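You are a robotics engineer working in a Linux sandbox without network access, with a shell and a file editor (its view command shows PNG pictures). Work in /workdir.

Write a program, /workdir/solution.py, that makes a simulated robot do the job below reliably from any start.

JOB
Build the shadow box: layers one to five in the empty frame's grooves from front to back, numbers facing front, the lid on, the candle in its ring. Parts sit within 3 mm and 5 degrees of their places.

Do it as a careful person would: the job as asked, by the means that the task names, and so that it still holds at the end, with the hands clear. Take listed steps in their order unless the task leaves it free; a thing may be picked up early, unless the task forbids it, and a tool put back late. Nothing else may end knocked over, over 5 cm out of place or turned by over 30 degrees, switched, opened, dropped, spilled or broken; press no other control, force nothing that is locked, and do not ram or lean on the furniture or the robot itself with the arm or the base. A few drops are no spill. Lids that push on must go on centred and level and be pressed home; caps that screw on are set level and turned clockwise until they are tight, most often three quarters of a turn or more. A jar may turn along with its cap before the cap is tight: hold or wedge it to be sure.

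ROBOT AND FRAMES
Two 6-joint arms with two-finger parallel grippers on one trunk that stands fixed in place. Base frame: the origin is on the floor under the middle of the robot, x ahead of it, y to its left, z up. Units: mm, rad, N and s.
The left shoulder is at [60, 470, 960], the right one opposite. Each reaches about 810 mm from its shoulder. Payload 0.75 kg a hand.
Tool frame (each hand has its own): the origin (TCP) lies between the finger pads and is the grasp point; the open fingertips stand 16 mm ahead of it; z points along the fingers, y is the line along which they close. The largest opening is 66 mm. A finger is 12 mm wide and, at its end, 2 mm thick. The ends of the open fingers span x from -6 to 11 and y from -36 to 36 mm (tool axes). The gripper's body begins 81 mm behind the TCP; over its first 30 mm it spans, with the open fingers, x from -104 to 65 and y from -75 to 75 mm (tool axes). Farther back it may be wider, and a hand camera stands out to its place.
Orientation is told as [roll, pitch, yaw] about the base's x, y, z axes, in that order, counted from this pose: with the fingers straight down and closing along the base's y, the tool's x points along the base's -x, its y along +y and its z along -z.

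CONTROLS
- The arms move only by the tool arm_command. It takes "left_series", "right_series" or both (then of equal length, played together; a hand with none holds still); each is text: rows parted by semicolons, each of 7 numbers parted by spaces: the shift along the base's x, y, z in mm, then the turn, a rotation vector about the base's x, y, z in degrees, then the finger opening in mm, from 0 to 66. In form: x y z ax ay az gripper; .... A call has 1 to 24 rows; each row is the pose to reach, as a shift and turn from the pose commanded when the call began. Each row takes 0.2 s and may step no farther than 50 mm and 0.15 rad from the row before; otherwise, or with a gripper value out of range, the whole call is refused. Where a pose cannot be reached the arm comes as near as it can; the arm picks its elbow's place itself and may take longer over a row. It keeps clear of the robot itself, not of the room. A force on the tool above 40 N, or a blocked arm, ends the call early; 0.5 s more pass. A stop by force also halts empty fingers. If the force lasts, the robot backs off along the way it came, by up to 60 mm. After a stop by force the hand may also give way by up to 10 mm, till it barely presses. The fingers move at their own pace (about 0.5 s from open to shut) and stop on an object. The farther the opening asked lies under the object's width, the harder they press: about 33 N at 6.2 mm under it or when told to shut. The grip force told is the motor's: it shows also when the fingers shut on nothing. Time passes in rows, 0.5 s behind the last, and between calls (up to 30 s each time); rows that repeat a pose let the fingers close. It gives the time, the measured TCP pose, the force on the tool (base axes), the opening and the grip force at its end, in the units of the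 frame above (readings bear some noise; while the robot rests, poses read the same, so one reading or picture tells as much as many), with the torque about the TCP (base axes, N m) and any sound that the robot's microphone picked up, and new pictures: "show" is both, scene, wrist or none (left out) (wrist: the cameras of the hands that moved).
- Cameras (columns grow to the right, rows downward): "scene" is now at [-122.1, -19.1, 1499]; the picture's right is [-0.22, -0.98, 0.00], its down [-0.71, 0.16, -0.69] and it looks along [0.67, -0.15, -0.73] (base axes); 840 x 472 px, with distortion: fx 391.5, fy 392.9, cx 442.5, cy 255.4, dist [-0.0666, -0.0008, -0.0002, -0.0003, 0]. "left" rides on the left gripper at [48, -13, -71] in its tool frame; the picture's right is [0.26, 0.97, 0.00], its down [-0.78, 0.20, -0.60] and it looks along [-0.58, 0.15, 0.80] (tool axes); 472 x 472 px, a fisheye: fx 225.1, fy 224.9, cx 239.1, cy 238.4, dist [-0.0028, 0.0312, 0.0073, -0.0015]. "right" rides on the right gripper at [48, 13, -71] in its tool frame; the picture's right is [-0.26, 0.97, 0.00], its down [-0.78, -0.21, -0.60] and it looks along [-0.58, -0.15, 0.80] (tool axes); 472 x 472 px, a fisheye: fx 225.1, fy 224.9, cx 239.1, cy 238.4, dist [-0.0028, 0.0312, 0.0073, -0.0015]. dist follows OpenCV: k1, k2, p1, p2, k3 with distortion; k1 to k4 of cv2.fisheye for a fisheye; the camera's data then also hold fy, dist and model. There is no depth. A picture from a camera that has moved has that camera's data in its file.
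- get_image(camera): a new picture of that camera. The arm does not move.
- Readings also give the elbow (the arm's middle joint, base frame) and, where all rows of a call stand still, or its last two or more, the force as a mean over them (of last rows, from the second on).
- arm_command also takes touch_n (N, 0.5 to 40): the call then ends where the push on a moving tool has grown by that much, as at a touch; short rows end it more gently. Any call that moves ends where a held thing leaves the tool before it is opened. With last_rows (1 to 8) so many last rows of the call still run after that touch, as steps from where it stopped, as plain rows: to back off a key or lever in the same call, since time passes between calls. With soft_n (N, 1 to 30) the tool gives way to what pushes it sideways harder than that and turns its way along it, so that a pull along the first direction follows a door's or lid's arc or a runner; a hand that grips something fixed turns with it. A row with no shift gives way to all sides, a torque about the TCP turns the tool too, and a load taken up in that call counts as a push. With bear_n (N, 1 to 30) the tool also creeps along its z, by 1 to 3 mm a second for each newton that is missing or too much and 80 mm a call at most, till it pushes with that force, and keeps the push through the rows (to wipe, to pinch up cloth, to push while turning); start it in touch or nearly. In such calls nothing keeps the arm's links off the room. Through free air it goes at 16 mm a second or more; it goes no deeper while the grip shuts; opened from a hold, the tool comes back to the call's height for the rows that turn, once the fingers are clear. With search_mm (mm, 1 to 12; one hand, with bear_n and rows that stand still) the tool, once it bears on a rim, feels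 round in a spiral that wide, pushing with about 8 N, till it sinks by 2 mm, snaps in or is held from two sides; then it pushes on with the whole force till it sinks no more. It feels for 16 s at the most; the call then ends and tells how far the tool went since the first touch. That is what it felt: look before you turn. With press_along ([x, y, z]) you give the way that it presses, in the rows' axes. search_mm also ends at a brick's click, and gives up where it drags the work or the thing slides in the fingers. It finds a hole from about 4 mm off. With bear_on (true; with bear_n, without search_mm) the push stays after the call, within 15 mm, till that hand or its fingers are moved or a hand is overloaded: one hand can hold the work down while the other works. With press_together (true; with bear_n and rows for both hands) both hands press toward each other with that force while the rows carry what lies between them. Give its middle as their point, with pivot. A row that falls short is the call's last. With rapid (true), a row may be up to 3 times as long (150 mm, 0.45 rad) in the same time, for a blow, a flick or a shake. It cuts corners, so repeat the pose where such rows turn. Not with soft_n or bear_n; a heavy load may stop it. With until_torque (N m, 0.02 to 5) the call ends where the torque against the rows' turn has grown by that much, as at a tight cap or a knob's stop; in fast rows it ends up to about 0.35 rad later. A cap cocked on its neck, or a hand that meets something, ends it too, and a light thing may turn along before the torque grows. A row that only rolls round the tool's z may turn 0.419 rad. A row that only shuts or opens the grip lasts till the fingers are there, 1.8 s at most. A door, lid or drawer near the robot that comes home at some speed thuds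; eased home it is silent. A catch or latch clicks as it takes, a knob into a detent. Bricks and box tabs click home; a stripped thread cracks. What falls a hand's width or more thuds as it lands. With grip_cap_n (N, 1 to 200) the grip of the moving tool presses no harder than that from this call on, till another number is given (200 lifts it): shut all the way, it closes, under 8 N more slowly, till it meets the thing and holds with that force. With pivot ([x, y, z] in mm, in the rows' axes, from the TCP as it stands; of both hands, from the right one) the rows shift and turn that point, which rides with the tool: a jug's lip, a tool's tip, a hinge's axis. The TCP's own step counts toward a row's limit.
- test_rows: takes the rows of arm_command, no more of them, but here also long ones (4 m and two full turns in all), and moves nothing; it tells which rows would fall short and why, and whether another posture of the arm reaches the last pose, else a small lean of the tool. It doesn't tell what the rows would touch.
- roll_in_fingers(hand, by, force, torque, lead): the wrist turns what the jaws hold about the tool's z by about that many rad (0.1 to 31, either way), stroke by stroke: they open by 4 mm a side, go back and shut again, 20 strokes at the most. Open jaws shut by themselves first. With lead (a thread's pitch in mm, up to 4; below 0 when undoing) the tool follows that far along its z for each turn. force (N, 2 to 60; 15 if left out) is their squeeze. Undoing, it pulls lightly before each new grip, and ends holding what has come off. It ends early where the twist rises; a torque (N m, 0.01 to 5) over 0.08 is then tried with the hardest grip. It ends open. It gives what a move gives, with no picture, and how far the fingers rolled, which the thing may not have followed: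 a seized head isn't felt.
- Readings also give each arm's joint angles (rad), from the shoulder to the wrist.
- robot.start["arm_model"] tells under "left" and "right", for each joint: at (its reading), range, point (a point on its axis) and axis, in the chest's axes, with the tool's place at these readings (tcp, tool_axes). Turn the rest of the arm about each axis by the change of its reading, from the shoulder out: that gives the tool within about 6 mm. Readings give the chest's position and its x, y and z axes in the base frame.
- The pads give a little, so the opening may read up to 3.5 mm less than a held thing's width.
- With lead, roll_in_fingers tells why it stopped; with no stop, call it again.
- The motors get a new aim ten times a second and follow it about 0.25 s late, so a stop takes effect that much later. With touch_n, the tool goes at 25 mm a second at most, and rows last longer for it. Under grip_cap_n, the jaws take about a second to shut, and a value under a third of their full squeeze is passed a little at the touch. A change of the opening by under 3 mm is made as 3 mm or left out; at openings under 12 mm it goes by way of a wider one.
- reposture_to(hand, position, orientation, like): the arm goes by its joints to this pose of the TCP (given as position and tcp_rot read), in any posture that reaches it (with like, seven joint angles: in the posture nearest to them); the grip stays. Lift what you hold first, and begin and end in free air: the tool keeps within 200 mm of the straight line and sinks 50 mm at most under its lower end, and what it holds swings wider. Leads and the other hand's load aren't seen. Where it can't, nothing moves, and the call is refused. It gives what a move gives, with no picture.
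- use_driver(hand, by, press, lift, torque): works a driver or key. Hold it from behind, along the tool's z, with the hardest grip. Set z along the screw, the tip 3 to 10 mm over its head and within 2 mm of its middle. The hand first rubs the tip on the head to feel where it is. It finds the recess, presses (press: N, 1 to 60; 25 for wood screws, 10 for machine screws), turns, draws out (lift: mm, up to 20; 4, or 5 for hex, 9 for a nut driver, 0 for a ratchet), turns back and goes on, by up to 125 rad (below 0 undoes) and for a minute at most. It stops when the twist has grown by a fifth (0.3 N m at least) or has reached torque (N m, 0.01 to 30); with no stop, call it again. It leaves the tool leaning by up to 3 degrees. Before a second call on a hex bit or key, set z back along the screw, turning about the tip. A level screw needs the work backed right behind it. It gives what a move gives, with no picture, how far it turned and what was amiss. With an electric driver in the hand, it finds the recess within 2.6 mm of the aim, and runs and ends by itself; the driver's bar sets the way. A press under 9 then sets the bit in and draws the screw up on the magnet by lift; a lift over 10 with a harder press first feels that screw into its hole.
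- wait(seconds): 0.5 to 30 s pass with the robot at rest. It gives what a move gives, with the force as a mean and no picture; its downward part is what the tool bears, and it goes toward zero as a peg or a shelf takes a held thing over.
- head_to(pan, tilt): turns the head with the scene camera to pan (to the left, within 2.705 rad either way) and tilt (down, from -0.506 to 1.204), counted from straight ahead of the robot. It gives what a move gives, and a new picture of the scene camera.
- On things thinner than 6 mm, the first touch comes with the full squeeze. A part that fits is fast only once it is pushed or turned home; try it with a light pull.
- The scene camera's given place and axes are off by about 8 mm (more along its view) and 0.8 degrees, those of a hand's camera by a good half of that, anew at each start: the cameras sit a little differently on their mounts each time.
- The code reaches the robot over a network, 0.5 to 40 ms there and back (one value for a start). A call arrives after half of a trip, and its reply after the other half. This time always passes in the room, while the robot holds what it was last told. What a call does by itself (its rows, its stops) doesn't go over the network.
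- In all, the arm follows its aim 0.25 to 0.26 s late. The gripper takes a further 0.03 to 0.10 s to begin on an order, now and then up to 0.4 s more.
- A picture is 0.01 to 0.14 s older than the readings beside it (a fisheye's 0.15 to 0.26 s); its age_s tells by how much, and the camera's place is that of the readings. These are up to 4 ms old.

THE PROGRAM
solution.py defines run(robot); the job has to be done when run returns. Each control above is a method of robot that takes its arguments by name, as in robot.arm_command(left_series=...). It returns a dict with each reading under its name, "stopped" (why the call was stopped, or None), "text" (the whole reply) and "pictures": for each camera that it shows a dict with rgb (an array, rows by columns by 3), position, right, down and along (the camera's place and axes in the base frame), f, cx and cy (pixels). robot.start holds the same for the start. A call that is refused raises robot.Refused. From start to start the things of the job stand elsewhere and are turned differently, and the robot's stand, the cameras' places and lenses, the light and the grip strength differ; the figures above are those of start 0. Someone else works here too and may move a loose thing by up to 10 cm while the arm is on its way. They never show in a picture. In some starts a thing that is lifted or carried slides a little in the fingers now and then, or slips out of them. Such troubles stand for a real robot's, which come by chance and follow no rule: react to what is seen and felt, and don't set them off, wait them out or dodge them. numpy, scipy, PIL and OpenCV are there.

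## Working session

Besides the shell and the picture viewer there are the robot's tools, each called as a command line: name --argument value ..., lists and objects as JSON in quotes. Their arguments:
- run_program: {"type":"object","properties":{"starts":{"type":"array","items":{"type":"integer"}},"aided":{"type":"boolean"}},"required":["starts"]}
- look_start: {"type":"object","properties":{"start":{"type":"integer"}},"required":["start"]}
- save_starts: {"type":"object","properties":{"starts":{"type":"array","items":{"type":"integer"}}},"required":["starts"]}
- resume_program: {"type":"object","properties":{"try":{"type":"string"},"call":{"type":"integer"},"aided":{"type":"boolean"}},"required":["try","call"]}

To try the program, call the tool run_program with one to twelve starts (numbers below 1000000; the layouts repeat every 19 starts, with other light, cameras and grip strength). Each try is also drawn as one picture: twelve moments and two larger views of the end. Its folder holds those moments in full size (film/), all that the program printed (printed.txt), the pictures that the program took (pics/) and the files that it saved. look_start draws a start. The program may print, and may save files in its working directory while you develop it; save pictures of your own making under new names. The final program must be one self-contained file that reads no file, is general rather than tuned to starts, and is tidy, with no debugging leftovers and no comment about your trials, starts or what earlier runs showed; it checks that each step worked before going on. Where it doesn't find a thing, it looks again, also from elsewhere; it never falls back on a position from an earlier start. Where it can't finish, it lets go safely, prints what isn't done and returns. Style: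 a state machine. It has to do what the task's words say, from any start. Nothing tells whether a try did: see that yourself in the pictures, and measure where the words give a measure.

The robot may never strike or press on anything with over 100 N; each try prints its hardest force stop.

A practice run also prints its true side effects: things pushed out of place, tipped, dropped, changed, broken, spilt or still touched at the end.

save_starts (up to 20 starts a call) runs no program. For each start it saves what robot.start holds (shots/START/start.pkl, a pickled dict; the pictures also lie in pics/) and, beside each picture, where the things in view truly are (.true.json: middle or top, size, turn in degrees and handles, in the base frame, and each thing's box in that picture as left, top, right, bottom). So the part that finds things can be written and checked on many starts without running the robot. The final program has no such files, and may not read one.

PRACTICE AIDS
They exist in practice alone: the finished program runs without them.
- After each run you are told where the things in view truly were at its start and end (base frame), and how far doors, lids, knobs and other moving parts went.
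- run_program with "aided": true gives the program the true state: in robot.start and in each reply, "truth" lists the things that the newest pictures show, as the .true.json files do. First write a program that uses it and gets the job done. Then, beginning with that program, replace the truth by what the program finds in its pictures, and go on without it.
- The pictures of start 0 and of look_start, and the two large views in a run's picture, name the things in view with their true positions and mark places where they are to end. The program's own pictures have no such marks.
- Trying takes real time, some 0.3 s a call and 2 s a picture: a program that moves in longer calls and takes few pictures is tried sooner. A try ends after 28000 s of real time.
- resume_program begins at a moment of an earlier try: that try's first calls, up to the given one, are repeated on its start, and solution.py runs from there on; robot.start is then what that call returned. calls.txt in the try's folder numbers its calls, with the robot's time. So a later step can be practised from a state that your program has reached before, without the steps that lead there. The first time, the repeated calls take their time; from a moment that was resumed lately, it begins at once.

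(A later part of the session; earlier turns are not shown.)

```bash
cd /workdir; ls; wc -l src/*.py dev/*.py
```

```text
crop.py
dev
grid.py
mont.py
pics
runs
shots
solution.py
src
start0
tab.py
v
  160 src/10_geometry.py
   94 src/20_shapes.py
  303 src/30_vision.py
  153 src/40_arm.py
   84 src/50_bench.py
   19 dev/ba.py
   26 dev/base.py
   34 dev/ex1.py
   39 dev/ex2.py
   21 dev/ex3.py
    8 dev/ex4.py
   83 dev/fit0.py
   44 dev/geo.py
   76 dev/lib.py
   21 dev/rec.py
    9 dev/t1.py
   29 dev/t10.py
   34 dev/t11.py
   13 dev/t12.py
   11 dev/t13.py
    9 dev/t14.py
   13 dev/t2.py
   19 dev/t3.py
   28 dev/t4.py
   13 dev/t5.py
   29 dev/t6.py
   23 dev/t7.py
   24 dev/t8.py
   26 dev/t9.py
 1445 total
```

```bash
cd /workdir; cat src/10_geometry.py src/20_shapes.py
```

```text
"""Builds the shadow box: five layers into the frame, the lid on, the candle into its ring.

The head camera finds the things.  Every grasp and every fit is then steered by a hand
camera, by laying 3-D models of the parts onto the edges in its picture.
Units are mm and rad; poses are 4 x 4 matrices in the base frame.
"""
from functools import cached_property

import cv2
import numpy as np
from scipy.optimize import linear_sum_assignment
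from scipy.spatial import ConvexHull
from scipy.spatial.transform import Rotation

DEG = np.pi / 180
UP = np.array([0.0, 0.0, 1.0])
HANDS = ("left", "right")
SIDE = {"left": 1.0, "right": -1.0}


# ---------------------------------------------------------------- geometry

def pose(position=(0, 0, 0), turn=(0, 0, 0)):
    """A pose from a position and a rotation vector or matrix."""
    turn = np.asarray(turn, float)
    result = np.eye(4)
    result[:3, :3] = turn if turn.ndim == 2 else cv2.Rodrigues(turn)[0]
    result[:3, 3] = position
    return result


def inverse(m):
    return pose(-m[:3, :3].T @ m[:3, 3], m[:3, :3].T)


def apply(m, points):
    return np.asarray(points, float) @ m[:3, :3].T + m[:3, 3]


def turn_of(m):
    return Rotation.from_matrix(m[:3, :3]).as_rotvec()


def yaw_of(m):
    return np.arctan2(m[1, 0], m[0, 0])


def lean_of(m):
    return np.arccos(np.clip(m[2, 2], -1, 1))


def lifted(m, height):
    return pose(height * UP) @ m


def wrap(angle):
    return (angle + np.pi) % (2 * np.pi) - np.pi


def unit(vectors):
    return vectors / (np.linalg.norm(vectors, axis=-1, keepdims=True) + 1e-12)


class Solid:
    """A convex piece of one colour.  Its edges are looked for in pictures if it is traced."""

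    def __init__(self, corners, colour, traced=True):
        hull = ConvexHull(np.asarray(corners, float))
        self.corners, self.colour, self.traced = hull.points, colour, traced
        self.planes = hull.equations[np.unique(hull.equations.round(5) + 0.0, axis=0, return_index=True)[1]]
        self.edges = []
        normals = hull.equations[:, :3]
        for face, neighbours in enumerate(hull.neighbors):
            for opposite, other in enumerate(neighbours):
                if face < other and normals[face] @ normals[other] < 0.9999:
                    ends = hull.points[np.delete(hull.simplices[face], opposite)]
                    self.edges.append([ends[0], ends[1], normals[face], normals[other]])


def box(xs, ys, zs, colour, traced=True):
    return Solid([(x, y, z) for x in xs for y in ys for z in zs], colour, traced)


def column(centre, rings, colour, traced=True):
    """An upright round piece, given as (radius, height) pairs."""
    angles = np.arange(24) * np.pi / 12
    return Solid([(centre[0] + r * np.cos(a), centre[1] + r * np.sin(a), z) for r, z in rings for a in angles],
                 colour, traced)


class Shape:
    """Some solids that move as one."""

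    def __init__(self, solids):
        counts = [len(s.planes) for s in solids]
        self.solids = solids
        self.planes = np.vstack([s.planes for s in solids])
        self.first = np.cumsum([0] + counts[:-1])
        self.owner = np.repeat(np.arange(len(solids)), counts)
        self.colours = np.array([s.colour for s in solids], float)
        self.edges = np.array([e for s in solids if s.traced for e in s.edges]).reshape(-1, 4, 3)
        self.wires = np.vstack([np.linspace(e[0], e[1], 2 + int(np.linalg.norm(e[1] - e[0]) / 5))
                                for s in solids for e in s.edges])
        self.wires = self.wires[np.unique((self.wires / 2).round(), axis=0, return_index=True)[1]]
        corners = np.vstack([s.corners for s in solids])
        self.low, self.high = corners.min(0), corners.max(0)

    def cast(self, origin, rays, shrink=0.0):
        """Distance, colour and normal of what each ray meets first."""
        slope = rays @ self.planes[:, :3].T
        slope[np.abs(slope) < 1e-9] = 1e-9
        along = -(self.planes[:, :3] @ origin + self.planes[:, 3] + shrink) / slope
        entries = np.where(slope < 0, along, -np.inf)
        enter = np.maximum.reduceat(entries, self.first, axis=1)
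        leave = np.minimum.reduceat(np.where(slope > 0, along, np.inf), self.first, axis=1)
        distance = np.where((enter < leave) & (enter > 0), enter, np.inf)
        solid = distance.argmin(1)
        face = np.where(self.owner == solid[:, None], entries, -np.inf).argmax(1)
        return distance.min(1), self.colours[solid], self.planes[face, :3]

    def may_meet(self, origin, rays):
        rays = np.where(np.abs(rays) < 1e-9, 1e-9, rays)
        a, b = (self.low - origin) / rays, (self.high - origin) / rays
        leave = np.maximum(a, b).min(1)
        return (np.minimum(a, b).max(1) <= leave) & (leave > 0)

    def gap(self, points, enough):
        """About how near the nearest point comes to the shape, or enough if none comes nearer than that."""
        points = points[np.all((points > self.low - enough) & (points < self.high + enough), axis=1)]
        heights = points @ self.planes[:, :3].T + self.planes[:, 3]
        return np.maximum.reduceat(heights, self.first, axis=1).min(initial=enough)


class Body:
    def __init__(self, shape, place):
        self.shape, self.pose = shape, place

    @property
    def middle(self):
        return apply(self.pose, (self.shape.low + self.shape.high) / 2)

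    @property
    def radius(self):
        return np.linalg.norm(self.shape.high - self.shape.low) / 2


def clearance(bodies, others, enough=20.0):
    for body in bodies:
        for other in others:
            if np.linalg.norm(body.middle - other.middle) < body.radius + other.radius + enough:
                between = inverse(other.pose) @ body.pose
                enough = min(enough, other.shape.gap(apply(between, body.shape.wires), max(enough, 0.0)),
                             body.shape.gap(apply(inverse(between), other.shape.wires), max(enough, 0.0)))
    return enough


def merged(bodies):
    """One shape of several bodies, in the axes of the first."""
    return Shape([Solid(apply(inverse(bodies[0].pose) @ body.pose, solid.corners), solid.colour, solid.traced)
                  for body in bodies for solid in body.shape.solids])

# ---------------------------------------------------------------- the things

MAT_TOP = 749.0
WOOD, RIB, GROOVE, PAPER = (160, 127, 84), (205, 178, 125), (108, 88, 58), (215, 205, 170)
WALNUT, KNOB, BRASS, WAX = (68, 52, 45), (98, 70, 60), (175, 135, 45), (205, 198, 168)
FLAME, TEAL, WHITE, BLACK = (205, 150, 60), (60, 112, 111), (215, 215, 215), (2, 2, 2)
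LAYER_COLOURS = {1: (42, 85, 58), 2: (125, 36, 44), 3: (42, 135, 132), 4: (98, 76, 138), 5: (31, 49, 100)}
GREY, ANY_LAYER = (55, 55, 58), (60, 60, 90)
SCENERY_HEIGHTS = {1: 30, 2: 40, 3: 45, 4: 60, 5: 85}

# The frame's axes: x to the right as seen from the front, y from its front face to the back, z up from the mat.
FLOOR, RIM = 10.3, 106.0
LID_SEAT = pose([0, 33, 99])
CANDLE_SEAT = pose([0, 92, FLOOR])
SLOT_FLOOR, SLOT_PLACES = 8.0, (-60, -30, 0, 30, 60)


def groove(number):
    return pose([0, 4 + 10 * number, FLOOR])


def tab_place(number):
    return 22.0 * (number - 3)


def both_sides(xs, ys, zs, colour):
    return [box([side * x for x in xs], ys, zs, colour) for side in (1, -1)]


def frame_solids():
    solids = [box((-70, 70), (0, 115), (0, FLOOR), WOOD), box((-54, 54), (63, 65.9), (21, 96), PAPER)]
    solids += both_sides((60, 70), (0, 66), (0, RIM), WOOD) + both_sides((54, 60), (6, 60), (0, 99), GROOVE)
    for ys in ((0, 6), (60, 66)):
        solids += [box((-61, 61), ys, zs, WOOD) for zs in ((0, 21.2), (95.4, RIM))]
        solids += both_sides((53.5, 61), ys, (0, 100), WOOD)
    for rib in range(6):
        solids += both_sides((54, 60), (max(6, 7.6 + 10 * rib - 2 * (rib == 0)), min(60, 10.4 + 10 * rib)),
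                             (RIM - 0.3, RIM), RIB)
    angles = np.arange(17) * np.pi / 8
    for pair in zip(angles, angles[1:]):
        corners = [(r * np.cos(a), r * np.sin(a), z) for r in (16.7, 22) for a in pair for z in (-5, 11)]
        solids.append(Solid(apply(CANDLE_SEAT, corners), BRASS))
    return solids


def lid_solids(y=0.0, z=0.0):
    return [box((-74, 74), (y - 37, y + 37), (z, z + 33.5), WOOD), column((0, y), [(9.5, z + 30), (9.5, z + 53)], KNOB)]


def layer_shape(number):
    """A layer stands on its origin, with x to the right as seen from its numbered side."""
    x, colour = tab_place(number), LAYER_COLOURS[number]
    return Shape([box((-59, 59), (-1, 1), (0, 10), colour), box((-59, 59), (-1, 1), (78, 90), colour),
                  *both_sides((53, 59), (-1, 1), (0, 90), colour),
                  box((-58, 58), (-0.99, 0.99), (5, SCENERY_HEIGHTS[number]), colour, traced=False),
                  box((x - 10, x + 10), (-1, 1), (89, 113), colour), box((x - 8, x + 8), (-1.1, 0), (91, 111), WHITE)])


FRAME = Shape(frame_solids())
LID = Shape(lid_solids())
SAMPLE = Shape([box((-70, 70), (0, 66), (0, RIM), WOOD), box((-70, 70), (0, 115), (0, FLOOR), WOOD)] + lid_solids(33, 99))
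CANDLE = Shape([column((0, 0), [(15, 0), (15, 68.5)], WAX), column((0, 0), [(2, 68), (3.5, 76), (0.5, 88)], FLAME)])
HOLDER = Shape([box((-66, 66), (-75, 75), (0, 21), WALNUT)])
FULL_HOLDER = Shape(HOLDER.solids + [box((-59, 59), (y - 3, y + 3), (20, 98), ANY_LAYER) for y in SLOT_PLACES])
LAYERS = {number: layer_shape(number) for number in LAYER_COLOURS}
MAT = Shape([box((-390, 390), (-117.5, 117.5), (-9, 0), TEAL)])
PLATFORM = Shape([box((-400, 180), (-620, 620), (800, 833), GREY, traced=False)])


def finger_shape(side, whole):
    """One finger, with y counted from its pad.  Only the edges of its tip are looked for."""
    tip = [(x, y, 16) for x in (-2.05, 7.86) for y in (0.07, 1.5)]
    tip += [(14.9, 2.2, -8), (-10.2, 2.2, -8), (12.7, 11.9, -8), (-10.2, 11.9, -8)]
    pieces = [tip]
    if whole:
        pieces = [[(x, y, 17) for x in (-3, 9) for y in (0, 2)]
                  + [(x, y, -16) for x in (-14, 18.5) for y in (2.5, 17)],
                  [(x, y, z) for x, z in ((18, -15), (25, -22), (28, -32), (24, -75), (-28, -75), (-26, -40), (-14, -15))
                   for y in (2.5, 18 if z > -20 else 30)]]
    shape = Shape([Solid([(x, side * y, z) for x, y, z in piece], BLACK, not whole) for piece in pieces])
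    shape.edges = shape.edges[shape.edges[:, :2, 2].max(1, initial=0) > 0]
    return shape


FINGERS = {side: finger_shape(side, True) for side in (1, -1)}
FINGER_TIPS = {side: finger_shape(side, False) for side in (1, -1)}
HAND = Shape([box((-104, 66), (-75, 75), (-135, -81), BLACK, False), box((28, 70), (-35, 35), (-81, -64), BLACK, False),
              box((-45, 45), (-50, 50), (-245, -135), BLACK, False)])
FOREARM_SHAPE = Shape([box((-40, 300), (-45, 45), (-45, 45), BLACK, False)])


def gripper(tool, width):
    return [Body(HAND, tool)] + [Body(FINGERS[side], tool @ pose([0, side * width / 2, 0])) for side in (1, -1)]
```

```bash
cd /workdir; cat src/30_vision.py
```

```text
# ---------------------------------------------------------------- seeing

class View:
    """One picture, its lens, and where its camera is believed to be."""

    def __init__(self, picture):
        self.rgb = np.asarray(picture["rgb"], np.float32)
        self.focal = np.array([picture["f"], picture.get("fy", picture["f"])], float)
        self.centre = np.array([picture["cx"], picture["cy"]], float)
        self.dist = np.asarray(picture.get("dist", np.zeros(5)), float)
        self.fisheye = picture.get("model") == "fisheye"
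        axes = np.array([picture["right"], picture["down"], picture["along"]], float).T
        self.pose = pose(picture["position"], Rotation.from_matrix(axes).as_matrix())
        self._slopes, self._likeness = {}, {}

    def _bend(self, t):
        k, t2 = self.dist, t * t
        if self.fisheye:
            return t * (1 + t2 * (k[0] + t2 * (k[1] + t2 * (k[2] + t2 * k[3]))))
        return t * (1 + t2 * (k[0] + t2 * (k[1] + t2 * k[4])))

    def project(self, points):
        local = apply(inverse(self.pose), points)
        radius = np.hypot(local[..., 0], local[..., 1]) + 1e-9
        angle = np.minimum(np.arctan2(radius, local[..., 2]), 1.5 if self.fisheye else 1.05)
        scale = self._bend(angle if self.fisheye else np.tan(angle)) / radius
        return local[..., :2] * scale[..., None] * self.focal + self.centre

    def rays(self, pixels):
        flat = (np.asarray(pixels, float) - self.centre) / self.focal
        radius = np.linalg.norm(flat, axis=-1) + 1e-12
        t = radius.copy()
        for _ in range(10):
            t += radius - self._bend(t)
        angle = t if self.fisheye else np.arctan(t)
        local = np.concatenate([flat * (np.sin(angle) / radius)[..., None], np.cos(angle)[..., None]], -1)
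        return local @ self.pose[:3, :3].T

    def inside(self, pixels, margin=4):
        size = np.array(self.rgb.shape[1::-1])
        within = np.all((pixels >= margin) & (pixels <= size - 1 - margin), axis=-1)
        if self.fisheye:
            within &= np.linalg.norm(pixels - self.centre, axis=-1) < 1.16 * self.focal[0] - margin
        return within

    def sample(self, pixels):
        pixels = np.asarray(pixels, np.float32)
        return cv2.remap(self.rgb, pixels[..., 0], pixels[..., 1], cv2.INTER_CUBIC, borderMode=cv2.BORDER_REPLICATE)

    def slopes(self, blur):
        if blur not in self._slopes:
            soft = cv2.GaussianBlur(self.rgb, (0, 0), blur)
            self._slopes[blur] = np.concatenate([cv2.Sobel(soft, -1, 1, 0), cv2.Sobel(soft, -1, 0, 1)], 2) * blur / 8
        return self._slopes[blur]

    @cached_property
    def balanced(self):
        """The picture with the white of the bench set to a fixed grey."""
        grey = self.rgb.mean(2)
        bright = (grey >= np.percentile(grey, 80)) & (grey <= np.percentile(grey, 97))
        return cv2.GaussianBlur(self.rgb, (0, 0), 0.7) * 210 / np.median(self.rgb[bright], axis=0)

    def _nearness(self, colour):
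        paint = np.array(colour, np.float32)
        light = np.clip(self.balanced @ paint / (paint @ paint), 0.5, 1.25)
        miss = np.linalg.norm(self.balanced - light[..., None] * paint, axis=2)
        return np.exp(-0.5 * (miss / (0.06 * np.linalg.norm(self.balanced, axis=2) + 5)) ** 2)

    def likeness(self, colour):
        """How well each pixel passes for a colour, in light or shade, rather than for the background (0 to 1)."""
        if colour not in self._likeness:
            backgrounds = (WHITE, TEAL, GREY)
            if colour == ANY_LAYER:
                own = np.max([self.likeness(one) for one in (WALNUT, *LAYER_COLOURS.values())], axis=0)
            else:
                own = self._nearness(colour)
            if colour not in backgrounds + (ANY_LAYER,):
                own *= np.minimum(1, own / (np.max([self.likeness(one) for one in backgrounds], axis=0) + 1e-3))
            self._likeness[colour] = own
        return self._likeness[colour]

    def colour_share(self, colour, points):
        """The mean likeness at points in space; the last axis but one runs over the points."""
        likeness = self.likeness(colour)
        at = np.clip(np.rint(self.project(points)).astype(int), 0, np.array(likeness.shape[::-1]) - 1)
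        return likeness[at[..., 1], at[..., 0]].mean(-1)


def cast(scene, origin, rays, shrink=0.0):
    """Distance, shaded colour and index of the body that each ray meets first."""
    distance, colour, index = np.full(len(rays), np.inf), np.zeros((len(rays), 3)), np.full(len(rays), -1)
    for number, body in enumerate(scene):
        axes = body.pose[:3, :3]
        start, local = (origin - body.pose[:3, 3]) @ axes, rays @ axes
        some = np.flatnonzero(body.shape.may_meet(start, local))
        if len(some):
            far, paint, normal = body.shape.cast(start, local[some], shrink)
            nearer = far < distance[some]
            shade = 0.62 + 0.38 * np.clip(normal[nearer] @ axes[2], -0.5, 1)
            some = some[nearer]
            distance[some], colour[some], index[some] = far[nearer], paint[nearer] * shade[:, None], number
    return distance, colour, index


class Outline:
    """Points on the visible edges of some bodies, each with the colour step expected across it."""

    def __init__(self, view, scene, bodies, spacing=2.5):
        eye = view.pose[:3, 3]
        edges = np.concatenate([np.concatenate([apply(b.pose, b.shape.edges[:, :2]),
                                                b.shape.edges[:, 2:] @ b.pose[:3, :3].T], 1) for b in bodies])
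        facing = np.einsum("nij,nj->ni", edges[:, 2:], eye - edges[:, 0]) > 0
        smooth = np.einsum("ni,ni->n", edges[:, 2], edges[:, 3]) > 0.9
        numbers = np.flatnonzero(np.where(smooth, facing[:, 0] != facing[:, 1], facing.any(1)))
        sights = unit(edges[numbers, :2] - eye)
        counts = np.maximum(1, np.linalg.norm(sights[:, 1] - sights[:, 0], axis=1) * view.focal[0] // spacing)
        numbers = np.repeat(numbers, counts.astype(int))
        share = np.concatenate([np.zeros(0)] + [(np.arange(n) + 0.5) / n for n in counts])
        run = edges[numbers, 1] - edges[numbers, 0]
        points = edges[numbers, 0] + share[:, None] * run
        pixels = view.project(points)
        tangent = unit(view.project(points + 0.1 * unit(run)) - pixels)
        normals = np.stack([-tangent[:, 1], tangent[:, 0]], 1)
        depth = np.linalg.norm(points - eye, axis=1)
        keep = np.flatnonzero(view.inside(pixels))
        keep = keep[cast(scene, eye, unit(points[keep] - eye), 0.02)[0] > depth[keep] - 0.2]
        colours = np.array([self._expected(view, scene, pixels[keep] + offset * normals[keep], depth[keep])
                            for offset in (-1.8, -0.3, 0.3, 1.8)])
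        for unknown, known in ((0, 2), (1, 2), (2, 1), (3, 1)):
            blank = np.isnan(colours[unknown, :, 0])
            colours[unknown, blank] = np.maximum(colours[known, blank].mean(1, keepdims=True), 70)
        steps = np.linalg.norm(np.diff(np.log(colours + 10), axis=0), axis=2)
        clean = (steps[1] > 0.2) & (steps[0] < 0.15) & (steps[2] < 0.15)
        keep = keep[clean]
        self.view, self.points, self.pixels, self.normals = view, points[keep], pixels[keep], normals[keep]
        self.step = unit(colours[2, clean] - colours[1, clean])

    @staticmethod
    def _expected(view, scene, pixels, depth):
        distance, colour, index = cast(scene, view.pose[:3, 3], view.rays(pixels))
        colour *= 1 - 0.2 * np.clip((distance - depth) / 40, 0, 1)[:, None]
        colour[index < 0] = np.nan
        return colour

    def measure(self, reach):
        """How far across each point the matching edge lies in the picture, and how clear it is (0 to 1)."""
        offsets = np.arange(-reach - 1.5, reach + 1.51, 0.5)
        line = self.pixels[:, None] + offsets[:, None] * self.normals[:, None]
        tangent = np.stack([self.normals[:, 1], -self.normals[:, 0]], 1)[:, None]
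        profile = sum(self.view.sample(line + k * tangent) for k in (-1, 0, 1)) / 3
        rise = profile[:, 4:] + profile[:, 3:-1] - profile[:, 1:-3] - profile[:, :-4]
        match = np.einsum("nkc,nc->nk", rise, self.step)
        offsets = offsets[3:-3]
        before, here, after = match[:, :-2], match[:, 1:-1], match[:, 2:]
        likeness = np.clip(here / (np.linalg.norm(rise[:, 1:-1], axis=2) + 1e-6), 0, 1)
        merit = np.sqrt(np.maximum(here, 0)) * likeness * np.exp(-0.5 * (offsets / reach) ** 2)
        merit *= (here >= before) & (here > after)
        best = (np.arange(len(merit)), merit.argmax(1))
        shift = np.clip((before[best] - after[best]) / np.minimum(before[best] - 2 * here[best] + after[best], -1e-6),
                        -1, 1)
        return offsets[best[1]] + shift / 4, (merit[best] > 0) * np.clip((here[best] - 8) / 25, 0, 1)


class Fit:
    """Lays bodies onto pictures by a small common motion, given in the axes of a reference pose.

    spread holds the likely size of that motion: three turns, then three shifts.
    """

    def __init__(self, views, scene, bodies, reference, spread):
        self.views, self.scene, self.bodies = views, scene, bodies
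        self.reference, self.spread = reference.copy(), np.asarray(spread, float)
        self.start = [body.pose.copy() for body in bodies]
        self.twist = np.zeros(6)
        self.quality, self.count = 0.0, 0

    @property
    def motion(self):
        return self.reference @ pose(self.twist[3:], self.twist[:3]) @ inverse(self.reference)

    def _set(self, twist):
        self.twist = twist
        motion = self.motion
        for body, start in zip(self.bodies, self.start):
            body.pose = motion @ start

    def _outlines(self):
        outlines = [Outline(view, self.scene, self.bodies) for view in self.views]
        return [outline for outline in outlines if len(outline.points) >= 8]

    def _moved(self, outline, twists, some=slice(None)):
        local = apply(inverse(self.motion @ self.reference), outline.points[some])
        turns = Rotation.from_rotvec(twists[:, :3]).as_matrix()
        return outline.view.project(apply(self.reference, local @ turns.transpose(0, 2, 1) + twists[:, None, 3:]))

    def _match(self, outline, twists, blur):
        some = np.linspace(0, len(outline.points) - 1, min(200, len(outline.points))).astype(int)
        slopes = outline.view.slopes(blur)
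        weights = (outline.normals[some, :, None] * outline.step[some, None]).reshape(-1, 6).astype(np.float32)
        at = np.clip(np.rint(self._moved(outline, twists, some)).astype(int), 0, np.array(slopes.shape[1::-1]) - 1)
        return np.clip(np.einsum("knc,nc->kn", slopes[at[..., 1], at[..., 0]], weights) / 14, -0.3, 1).mean(1)

    def search(self, tries=1200):
        """A wide random search, for when the bodies may be many pixels off."""
        random = np.random.default_rng(0)
        for blur, width in ((3.0, 1.0), (1.8, 0.35), (1.2, 0.15)):
            outlines, best = self._outlines(), self.twist[None]
            for narrowing in (1.0, 0.5, 0.3, 0.15) if outlines else ():
                twists = best[random.integers(len(best), size=tries)]
                twists = np.vstack([best, twists + random.normal(size=(tries, 6)) * self.spread * width * narrowing])
                score = np.mean([self._match(outline, twists, blur) for outline in outlines], axis=0)
                best = twists[np.argsort(0.003 * ((twists / self.spread) ** 2).sum(1) - score)[:12]]
            self._set(best[0])
        return self

    def refine(self, reaches=(3, 2, 1.5)):
        """Robust least squares on the edges near the outline; quality is the share of points that found one."""
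        for reach in reaches:
            outlines = self._outlines()
            self.count, self.quality = sum(len(outline.points) for outline in outlines), 0.0
            if not outlines:
                break
            offset, weight = np.concatenate([outline.measure(reach) for outline in outlines], axis=1)
            twist = self.twist
            for scale in reach * np.array([0.8, 0.5, 0.3, 0.25, 0.25]):
                twists = twist + np.vstack([np.zeros(6), np.diag(self.spread) * 1e-3])
                across = np.hstack([np.einsum("knc,nc->kn", self._moved(outline, twists) - outline.pixels,
                                              outline.normals) for outline in outlines])
                miss, slope = offset - across[0], (across[1:] - across[0]).T * 1e3
                trust = weight / (1 + (miss / scale) ** 2) ** 1.5 / 0.6 ** 2
                normal = slope.T @ (slope * trust[:, None]) + np.eye(6)
                twist = twist + np.linalg.solve(normal, slope.T @ (trust * miss) - twist / self.spread) * self.spread
            self._set(twist)
            self.quality = float(np.mean((np.abs(miss) < 0.8) * np.minimum(2 * weight, 1)))
        return self

    def undo(self):
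        self._set(np.zeros(6))

    def move_camera_instead(self):
        self.views[0].pose = inverse(self.motion) @ self.views[0].pose
        self.undo()


class Stencil:
    """Points on a shape and just beside it, as seen from one side, with the colours that belong there."""

    def __init__(self, view, shape, place):
        eye = apply(inverse(place), view.pose[:3, 3])
        rays = unit(np.random.default_rng(0).uniform(shape.low - 12, shape.high + 12, (1200, 3)) - eye)
        distance, colours, _ = shape.cast(eye, rays)
        around = shape.cast(eye, rays, -10.0)[0]
        around[np.isfinite(shape.cast(eye, rays, -2.5)[0])] = np.inf
        palette, counts = np.unique(colours[np.isfinite(distance)], axis=0, return_counts=True)
        patches = [(np.where((colours == colour).all(1), distance, np.inf), colour, weight)
                   for colour, weight in zip(palette, np.sqrt(counts) / np.sqrt(counts).sum())]
        self.view, self.groups = view, []
        for depth, colour, weight in patches + [(around, palette[counts.argmax()], -0.7)]:
            some = np.flatnonzero(np.isfinite(depth))[:int(6 + 70 * abs(weight))]
            if len(some):
                self.groups.append((eye + rays[some] * depth[some, None], tuple(colour), weight))

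    def score(self, places):
        axes, shifts = places[:, :3, :3].transpose(0, 2, 1), places[:, None, :3, 3]
        return sum(weight * self.view.colour_share(colour, points @ axes + shifts)
                   for points, colour, weight in self.groups)


def likely_places(view, shape, region, rest=np.eye(4)):
    """Places at the mat's height that suit a shape by colour, with their scores, the best first.

    region is a middle and half the sides of a rectangle; rest tells how the shape stands or lies.
    """
    random, eye, found = np.random.default_rng(0), view.pose[:3, 3], []
    middle, sides = np.asarray(region, float)

    def places(spots):
        result = np.tile(np.eye(4), (len(spots), 1, 1))
        result[:, :3, :3] = Rotation.from_rotvec(spots[:, 2:] * UP).as_matrix()
        result[:, :2, 3], result[:, 2, 3] = spots[:, :2], MAT_TOP
        return result @ rest

    for aspect in np.arange(24) * np.pi / 12:
        stencil = Stencil(view, shape, places(np.array([[eye[0] + np.hypot(*(middle - eye[:2])), eye[1], aspect]]))[0])
        points, colour, _ = max(stencil.groups, key=lambda group: group[2])
        pixels = np.argwhere(view.likeness(colour) > 0.5)[:, ::-1]
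        if not len(pixels):
            continue
        rays, points = view.rays(random.choice(pixels, 6000)), apply(rest, random.choice(points, 6000))
        yaws = aspect + np.arctan2(rays[:, 1], rays[:, 0])
        spots = eye + rays * (MAT_TOP + points[:, 2:] - eye[2]) / np.minimum(rays[:, 2:], -0.01)
        spots -= Rotation.from_rotvec(yaws[:, None] * UP).apply(points)
        spots[:, 2] = yaws
        spots = spots[np.all(np.abs(spots[:, :2] - middle) < sides, axis=1)][:500]
        if not len(spots):
            continue
        for width in (12, 6, 3, 1.5):
            spots = spots[np.argsort(-stencil.score(places(spots)))[:10]]
            spots = np.vstack([spots, random.choice(spots, 120) + random.normal(size=(120, 3)) * width * [1, 1, 0.008]])
        scores = stencil.score(places(spots))
        found.append((scores.max(), places(spots)[scores.argmax()]))
    return sorted(found, key=lambda entry: -entry[0])
```

```bash
cd /workdir; cat src/40_arm.py src/50_bench.py
```

```text
# ---------------------------------------------------------------- the arms' build

UPPER_ARM, UPPER_BEND, FOREARM, WRIST_TO_TCP = 306.0, 0.197, 300.0, 199.7
JOINT_LOW = np.array([-3.05, -1.81, 0.04, -3.05, -1.83, -3.05])
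JOINT_HIGH = np.array([3.05, 1.22, 3.10, 3.05, 2.19, 3.05])
WRIST_TO_TOOL = np.array([[0.0, 0, 1], [0, 1, 0], [-1, 0, 0]])
TOOL_DOWN = np.diag([-1.0, 1.0, -1.0])


def shoulder(hand):
    return np.array([60.0, 470.0 * SIDE[hand], 960.0])


def forearm_axes(joints):
    return Rotation.from_euler("ZY", np.stack([joints[..., 0], joints[..., 1] + joints[..., 2] - np.pi / 2], -1))


def elbow_of(hand, joints):
    swing, lift = joints[..., 0], joints[..., 1] + UPPER_BEND
    way = np.stack([np.sin(lift) * np.cos(swing), np.sin(lift) * np.sin(swing), np.cos(lift)], -1)
    return shoulder(hand) + UPPER_ARM * way


def tool_of(hand, joints):
    """The tool pose for six joint angles, all counted as on the right arm."""
    forearm = forearm_axes(joints)
    axes = (forearm * Rotation.from_euler("XYX", joints[3:])).as_matrix() @ WRIST_TO_TOOL
    return pose(elbow_of(hand, joints) + forearm.apply([FOREARM, 0, 0]) + WRIST_TO_TCP * axes[:, 2], axes)


def joints_of(hand, tools):
    """Joint angles for tool poses, and how far each wrist centre then is from the shoulder."""
    reach = tools[..., :3, 3] - WRIST_TO_TCP * tools[..., :3, 2] - shoulder(hand)
    stretch = np.linalg.norm(reach, axis=-1)
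    bend = np.arccos(np.clip((stretch ** 2 - UPPER_ARM ** 2 - FOREARM ** 2) / (2 * UPPER_ARM * FOREARM), -1, 1))
    lift = np.arccos(reach[..., 2] / stretch) - np.arctan2(FOREARM * np.sin(bend), UPPER_ARM + FOREARM * np.cos(bend))
    arm = np.stack([np.arctan2(reach[..., 1], reach[..., 0]), lift - UPPER_BEND, bend + UPPER_BEND], -1)
    wrist = forearm_axes(arm).inv() * Rotation.from_matrix(tools[..., :3, :3] @ WRIST_TO_TOOL.T)
    return np.concatenate([arm, wrist.as_euler("XYX")], -1), stretch


def within_reach(hand, tools, stretch_limit=585.0, margin=0.1):
    joints, stretch = joints_of(hand, tools)
    return (np.all((joints > JOINT_LOW + margin) & (joints < JOINT_HIGH - margin), axis=-1)
            & (stretch < stretch_limit) & (stretch > 200) & (joints[..., 4] > 0.15))


def sweep(hand, start, end):
    """Tool poses along which the wrist centre goes straight and the wrist turns without passing a joint's stop."""
    back = pose([0, 0, -WRIST_TO_TCP])
    first, last = start @ back, end @ back
    quaternion = Rotation.from_matrix(last[:3, :3] @ first[:3, :3].T).as_quat()
    spin = wrap(2 * np.arctan2(quaternion[2], quaternion[3]))
    tip = turn_of(pose(turn=-spin * UP) @ last @ inverse(first))
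    shares = np.linspace(0, 1, 25)
    for yaw in (spin, spin - np.copysign(2 * np.pi, spin)):
        path = np.array([pose(first[:3, 3] + share * (last[:3, 3] - first[:3, 3]),
                              (pose(turn=share * yaw * UP) @ pose(turn=share * tip) @ first)[:3, :3]) @ inverse(back)
                         for share in shares])
        joints = joints_of(hand, path)[0]
        if np.abs(np.diff(joints, axis=0)).max() < 0.8 and within_reach(hand, path[1:-1], 604, 0.02).all():
            return path
    return None


class Trouble(Exception):
    """A step did not work out."""


class Arm:
    """One arm.  Its readings are put right by joint offsets that are learnt from the hand camera."""

    # Each joint has to travel this far to get over its friction.
    RUN_UP = np.array([0.025, 0.05, 0.05, 0.04, 0.035, 0.035])

    def __init__(self, robot, hand):
        self.robot, self.hand = robot, hand
        self.offsets = np.zeros(9)
        self.doubt = np.diag([0.012] * 3 + [0.045] * 3 + [8.0] * 3) ** 2
        self.note(robot.start)
        self.opening = min(66.0, self.width)
        self.mount = inverse(self.reading) @ View(robot.start["pictures"][hand]).pose

    def note(self, reply):
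        axes = Rotation.from_euler("xyz", reply[self.hand + "_tcp_rot"]).as_matrix() @ TOOL_DOWN
        self.reading = pose(reply[self.hand + "_position"], axes)
        self.width = reply[self.hand + "_grip_width"]

    def _tool(self, offsets):
        return pose(offsets[6:]) @ tool_of(self.hand, joints_of(self.hand, self.reading)[0] + offsets[:6])

    @property
    def tool(self):
        return self._tool(self.offsets)

    def learn(self, tool):
        """One Kalman step on the offsets, from the tool pose that a picture showed."""
        def miss(offsets):
            guess = self._tool(offsets)
            return np.concatenate([tool[:3, 3] - guess[:3, 3], turn_of(tool @ inverse(guess))])

        self.doubt = self.doubt + np.diag([0.003] * 6 + [1.2] * 3) ** 2
        slope = np.array([miss(self.offsets) - miss(self.offsets + step) for step in np.eye(9) * 1e-4]).T * 1e4
        gain = self.doubt @ slope.T @ np.linalg.inv(slope @ self.doubt @ slope.T + np.diag([0.2] * 3 + [0.001] * 3) ** 2)
        self.offsets = self.offsets + gain @ miss(self.offsets)
        self.doubt = self.doubt - gain @ slope @ self.doubt

    def _send(self, rows, **options):
        text = ";".join(" ".join(f"{value:.3f}" for value in (*row, self.opening)) for row in rows)
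        reply = self.robot.arm_command(**{self.hand + "_series": text}, **options)
        self.note(reply)
        return reply["stopped"]

    def follow(self, path, pace=30.0, **options):
        """Leads the tool through poses at up to pace mm a row; pace may be given for each leg."""
        joints = joints_of(self.hand, pose(-self.offsets[6:]) @ np.array(path))[0] - self.offsets[:6]
        corners = [self.reading] + [tool_of(self.hand, angles) for angles in joints]
        aims = []
        for start, end, step in zip(corners, corners[1:], np.broadcast_to(pace, len(joints))):
            shift, turn = end[:3, 3] - start[:3, 3], turn_of(end @ inverse(start))
            count = max(1, int(np.ceil(max(np.linalg.norm(shift), 350 * np.linalg.norm(turn)) / step)))
            aims += [pose(start[:3, 3] + share * shift, (pose(turn=share * turn) @ start)[:3, :3])
                     for share in np.arange(1, count + 1) / count]
        aims.append(aims[-1])
        origin = self.reading
        for first in range(0, len(aims), 22):
            batch = aims[first:first + 22]
            stopped = self._send([(*(aim[:3, 3] - origin[:3, 3]), *turn_of(aim @ inverse(origin)) / DEG)
                                  for aim in batch], **options)
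            if stopped:
                return stopped
            origin = batch[-1]
        return "fell short" if np.linalg.norm(self.reading[:3, 3] - origin[:3, 3]) > 25 else None

    def settle(self, tool, run_up=28.0):
        """Comes down to a pose, always with the same run-up of every joint, so that friction repeats itself."""
        here, above = joints_of(self.hand, np.array([tool, lifted(tool, run_up)]))[0]
        way = above - here
        usual = np.where(np.abs(way) > 0.004, np.sign(way), 1.0)
        start = tool_of(self.hand, here + usual * np.maximum(np.abs(way), self.RUN_UP))
        start = lifted(start, max(0.0, tool[2, 3] + run_up - start[2, 3]))
        return self.follow([start, start, tool], pace=[20, 20, 8])

    def grip(self, opening):
        self.opening = opening
        self._send([np.zeros(6)] * 3)

    def look(self):
        view = View(self.robot.get_image(camera=self.hand)["pictures"][self.hand])
        view.pose = self.tool @ self.mount
        return view


# ---------------------------------------------------------------- what is where

SHAPES = {"mat": MAT, "sample": SAMPLE, "frame": FRAME, "lid": LID, "candle": CANDLE, "holder": HOLDER, **LAYERS}
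WHOLE_BENCH = ((400, 0), (260, 680))


def in_slot(holder, y, reversed_, lean=0.0):
    return holder @ pose([0, y, SLOT_FLOOR], [lean, 0, 0]) @ pose(turn=np.pi * reversed_ * UP)


class Bench:
    """The things as last seen, and which of them stand in the holder or on the frame."""

    def __init__(self):
        self.things, self.support = {}, {}

    def group(self, name):
        """The thing that carries this one, followed by all that it carries."""
        root = self.support.get(name, name)
        return [self.things[root]] + [self.things[part] for part, under in self.support.items() if under == root]

    def bodies(self, but=()):
        return [body for body in self.things.values() if body not in but] + [Body(PLATFORM, pose())]

    def find(self, view, name, hiding):
        """Looks for a thing, with all that it carries, anywhere at first and later near where it was."""
        known = name in self.things
        group = self.group(name) if known else [Body(SHAPES[name], pose())]
        others = self.bodies(but=group) + hiding
        if known:
            shape = merged(group)
            places = likely_places(view, shape, (group[0].pose[:2, 3], (170, 170)))
            guesses = [(score, Body(shape, place)) for score, place in places[:5]]
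        elif name == "holder":
            guesses = [self._filled_holder(view, place) for _, place in likely_places(view, FULL_HOLDER, WHOLE_BENCH)[:12]]
            guesses = sorted(guesses, key=lambda guess: -guess[0])[:4]
        else:
            guesses = [(score, Body(SHAPES[name], place))
                       for score, place in likely_places(view, SHAPES[name], WHOLE_BENCH)[:5]]
        best, best_merit = None, 0.0
        for score, body in guesses:
            fit = Fit([view], others + [body], [body], pose(body.middle), (0.004, 0.004, 0.05, 4, 4, 4))
            quality = fit.search(300).refine().quality
            if quality > 0.5 and score > 0.25 and quality + score > best_merit:
                best, best_merit = body, quality + score
        if best is None:
            return False
        motion = self._levelled(view, best) @ inverse(group[0].pose)
        for body in group:
            body.pose = motion @ body.pose
        self.things[name] = group[0]
        if not known and name == "holder":
            for number, y in self._slots(view, best.pose)[1].items():
                self.things[number] = Body(LAYERS[number], self._facing(view, group[0].pose, y))
                self.support[number] = "holder"
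        return True

    @staticmethod
    def _levelled(view, body):
        """The pose on the mat that looks most like the body's pose from this camera."""
        sight = body.middle - view.pose[:3, 3]
        place = body.pose[:3, 3] + sight * (MAT_TOP - body.pose[2, 3]) / sight[2]
        return pose(place, yaw_of(body.pose) * UP)

    @staticmethod
    def _facing(view, holder, y):
        return in_slot(holder, y, apply(inverse(holder), view.pose[:3, 3])[1] > 0)

    @staticmethod
    def _slots(view, holder):
        """Tells by the colours of their top bars which layer stands in which slot, and how well that fits."""
        bar = [(x, 0, z) for x in range(-50, 51, 5) for z in (82, 86)]
        bars = np.array([[apply(in_slot(holder, y, False, lean * DEG), bar) for lean in range(-6, 7, 2)]
                         for y in SLOT_PLACES])
        shares = np.array([view.colour_share(colour, bars).max(1) for colour in LAYER_COLOURS.values()])
        rows, slots = linear_sum_assignment(-shares)
        return shares[rows, slots].mean(), {number: SLOT_PLACES[slot] for number, slot in zip(LAYER_COLOURS, slots)}

    def _filled_holder(self, view, place):
        score, slots = self._slots(view, place)
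        layers = [Body(LAYERS[number], self._facing(view, place, y)) for number, y in slots.items()]
        return score, Body(merged([Body(HOLDER, place)] + layers), place)
```

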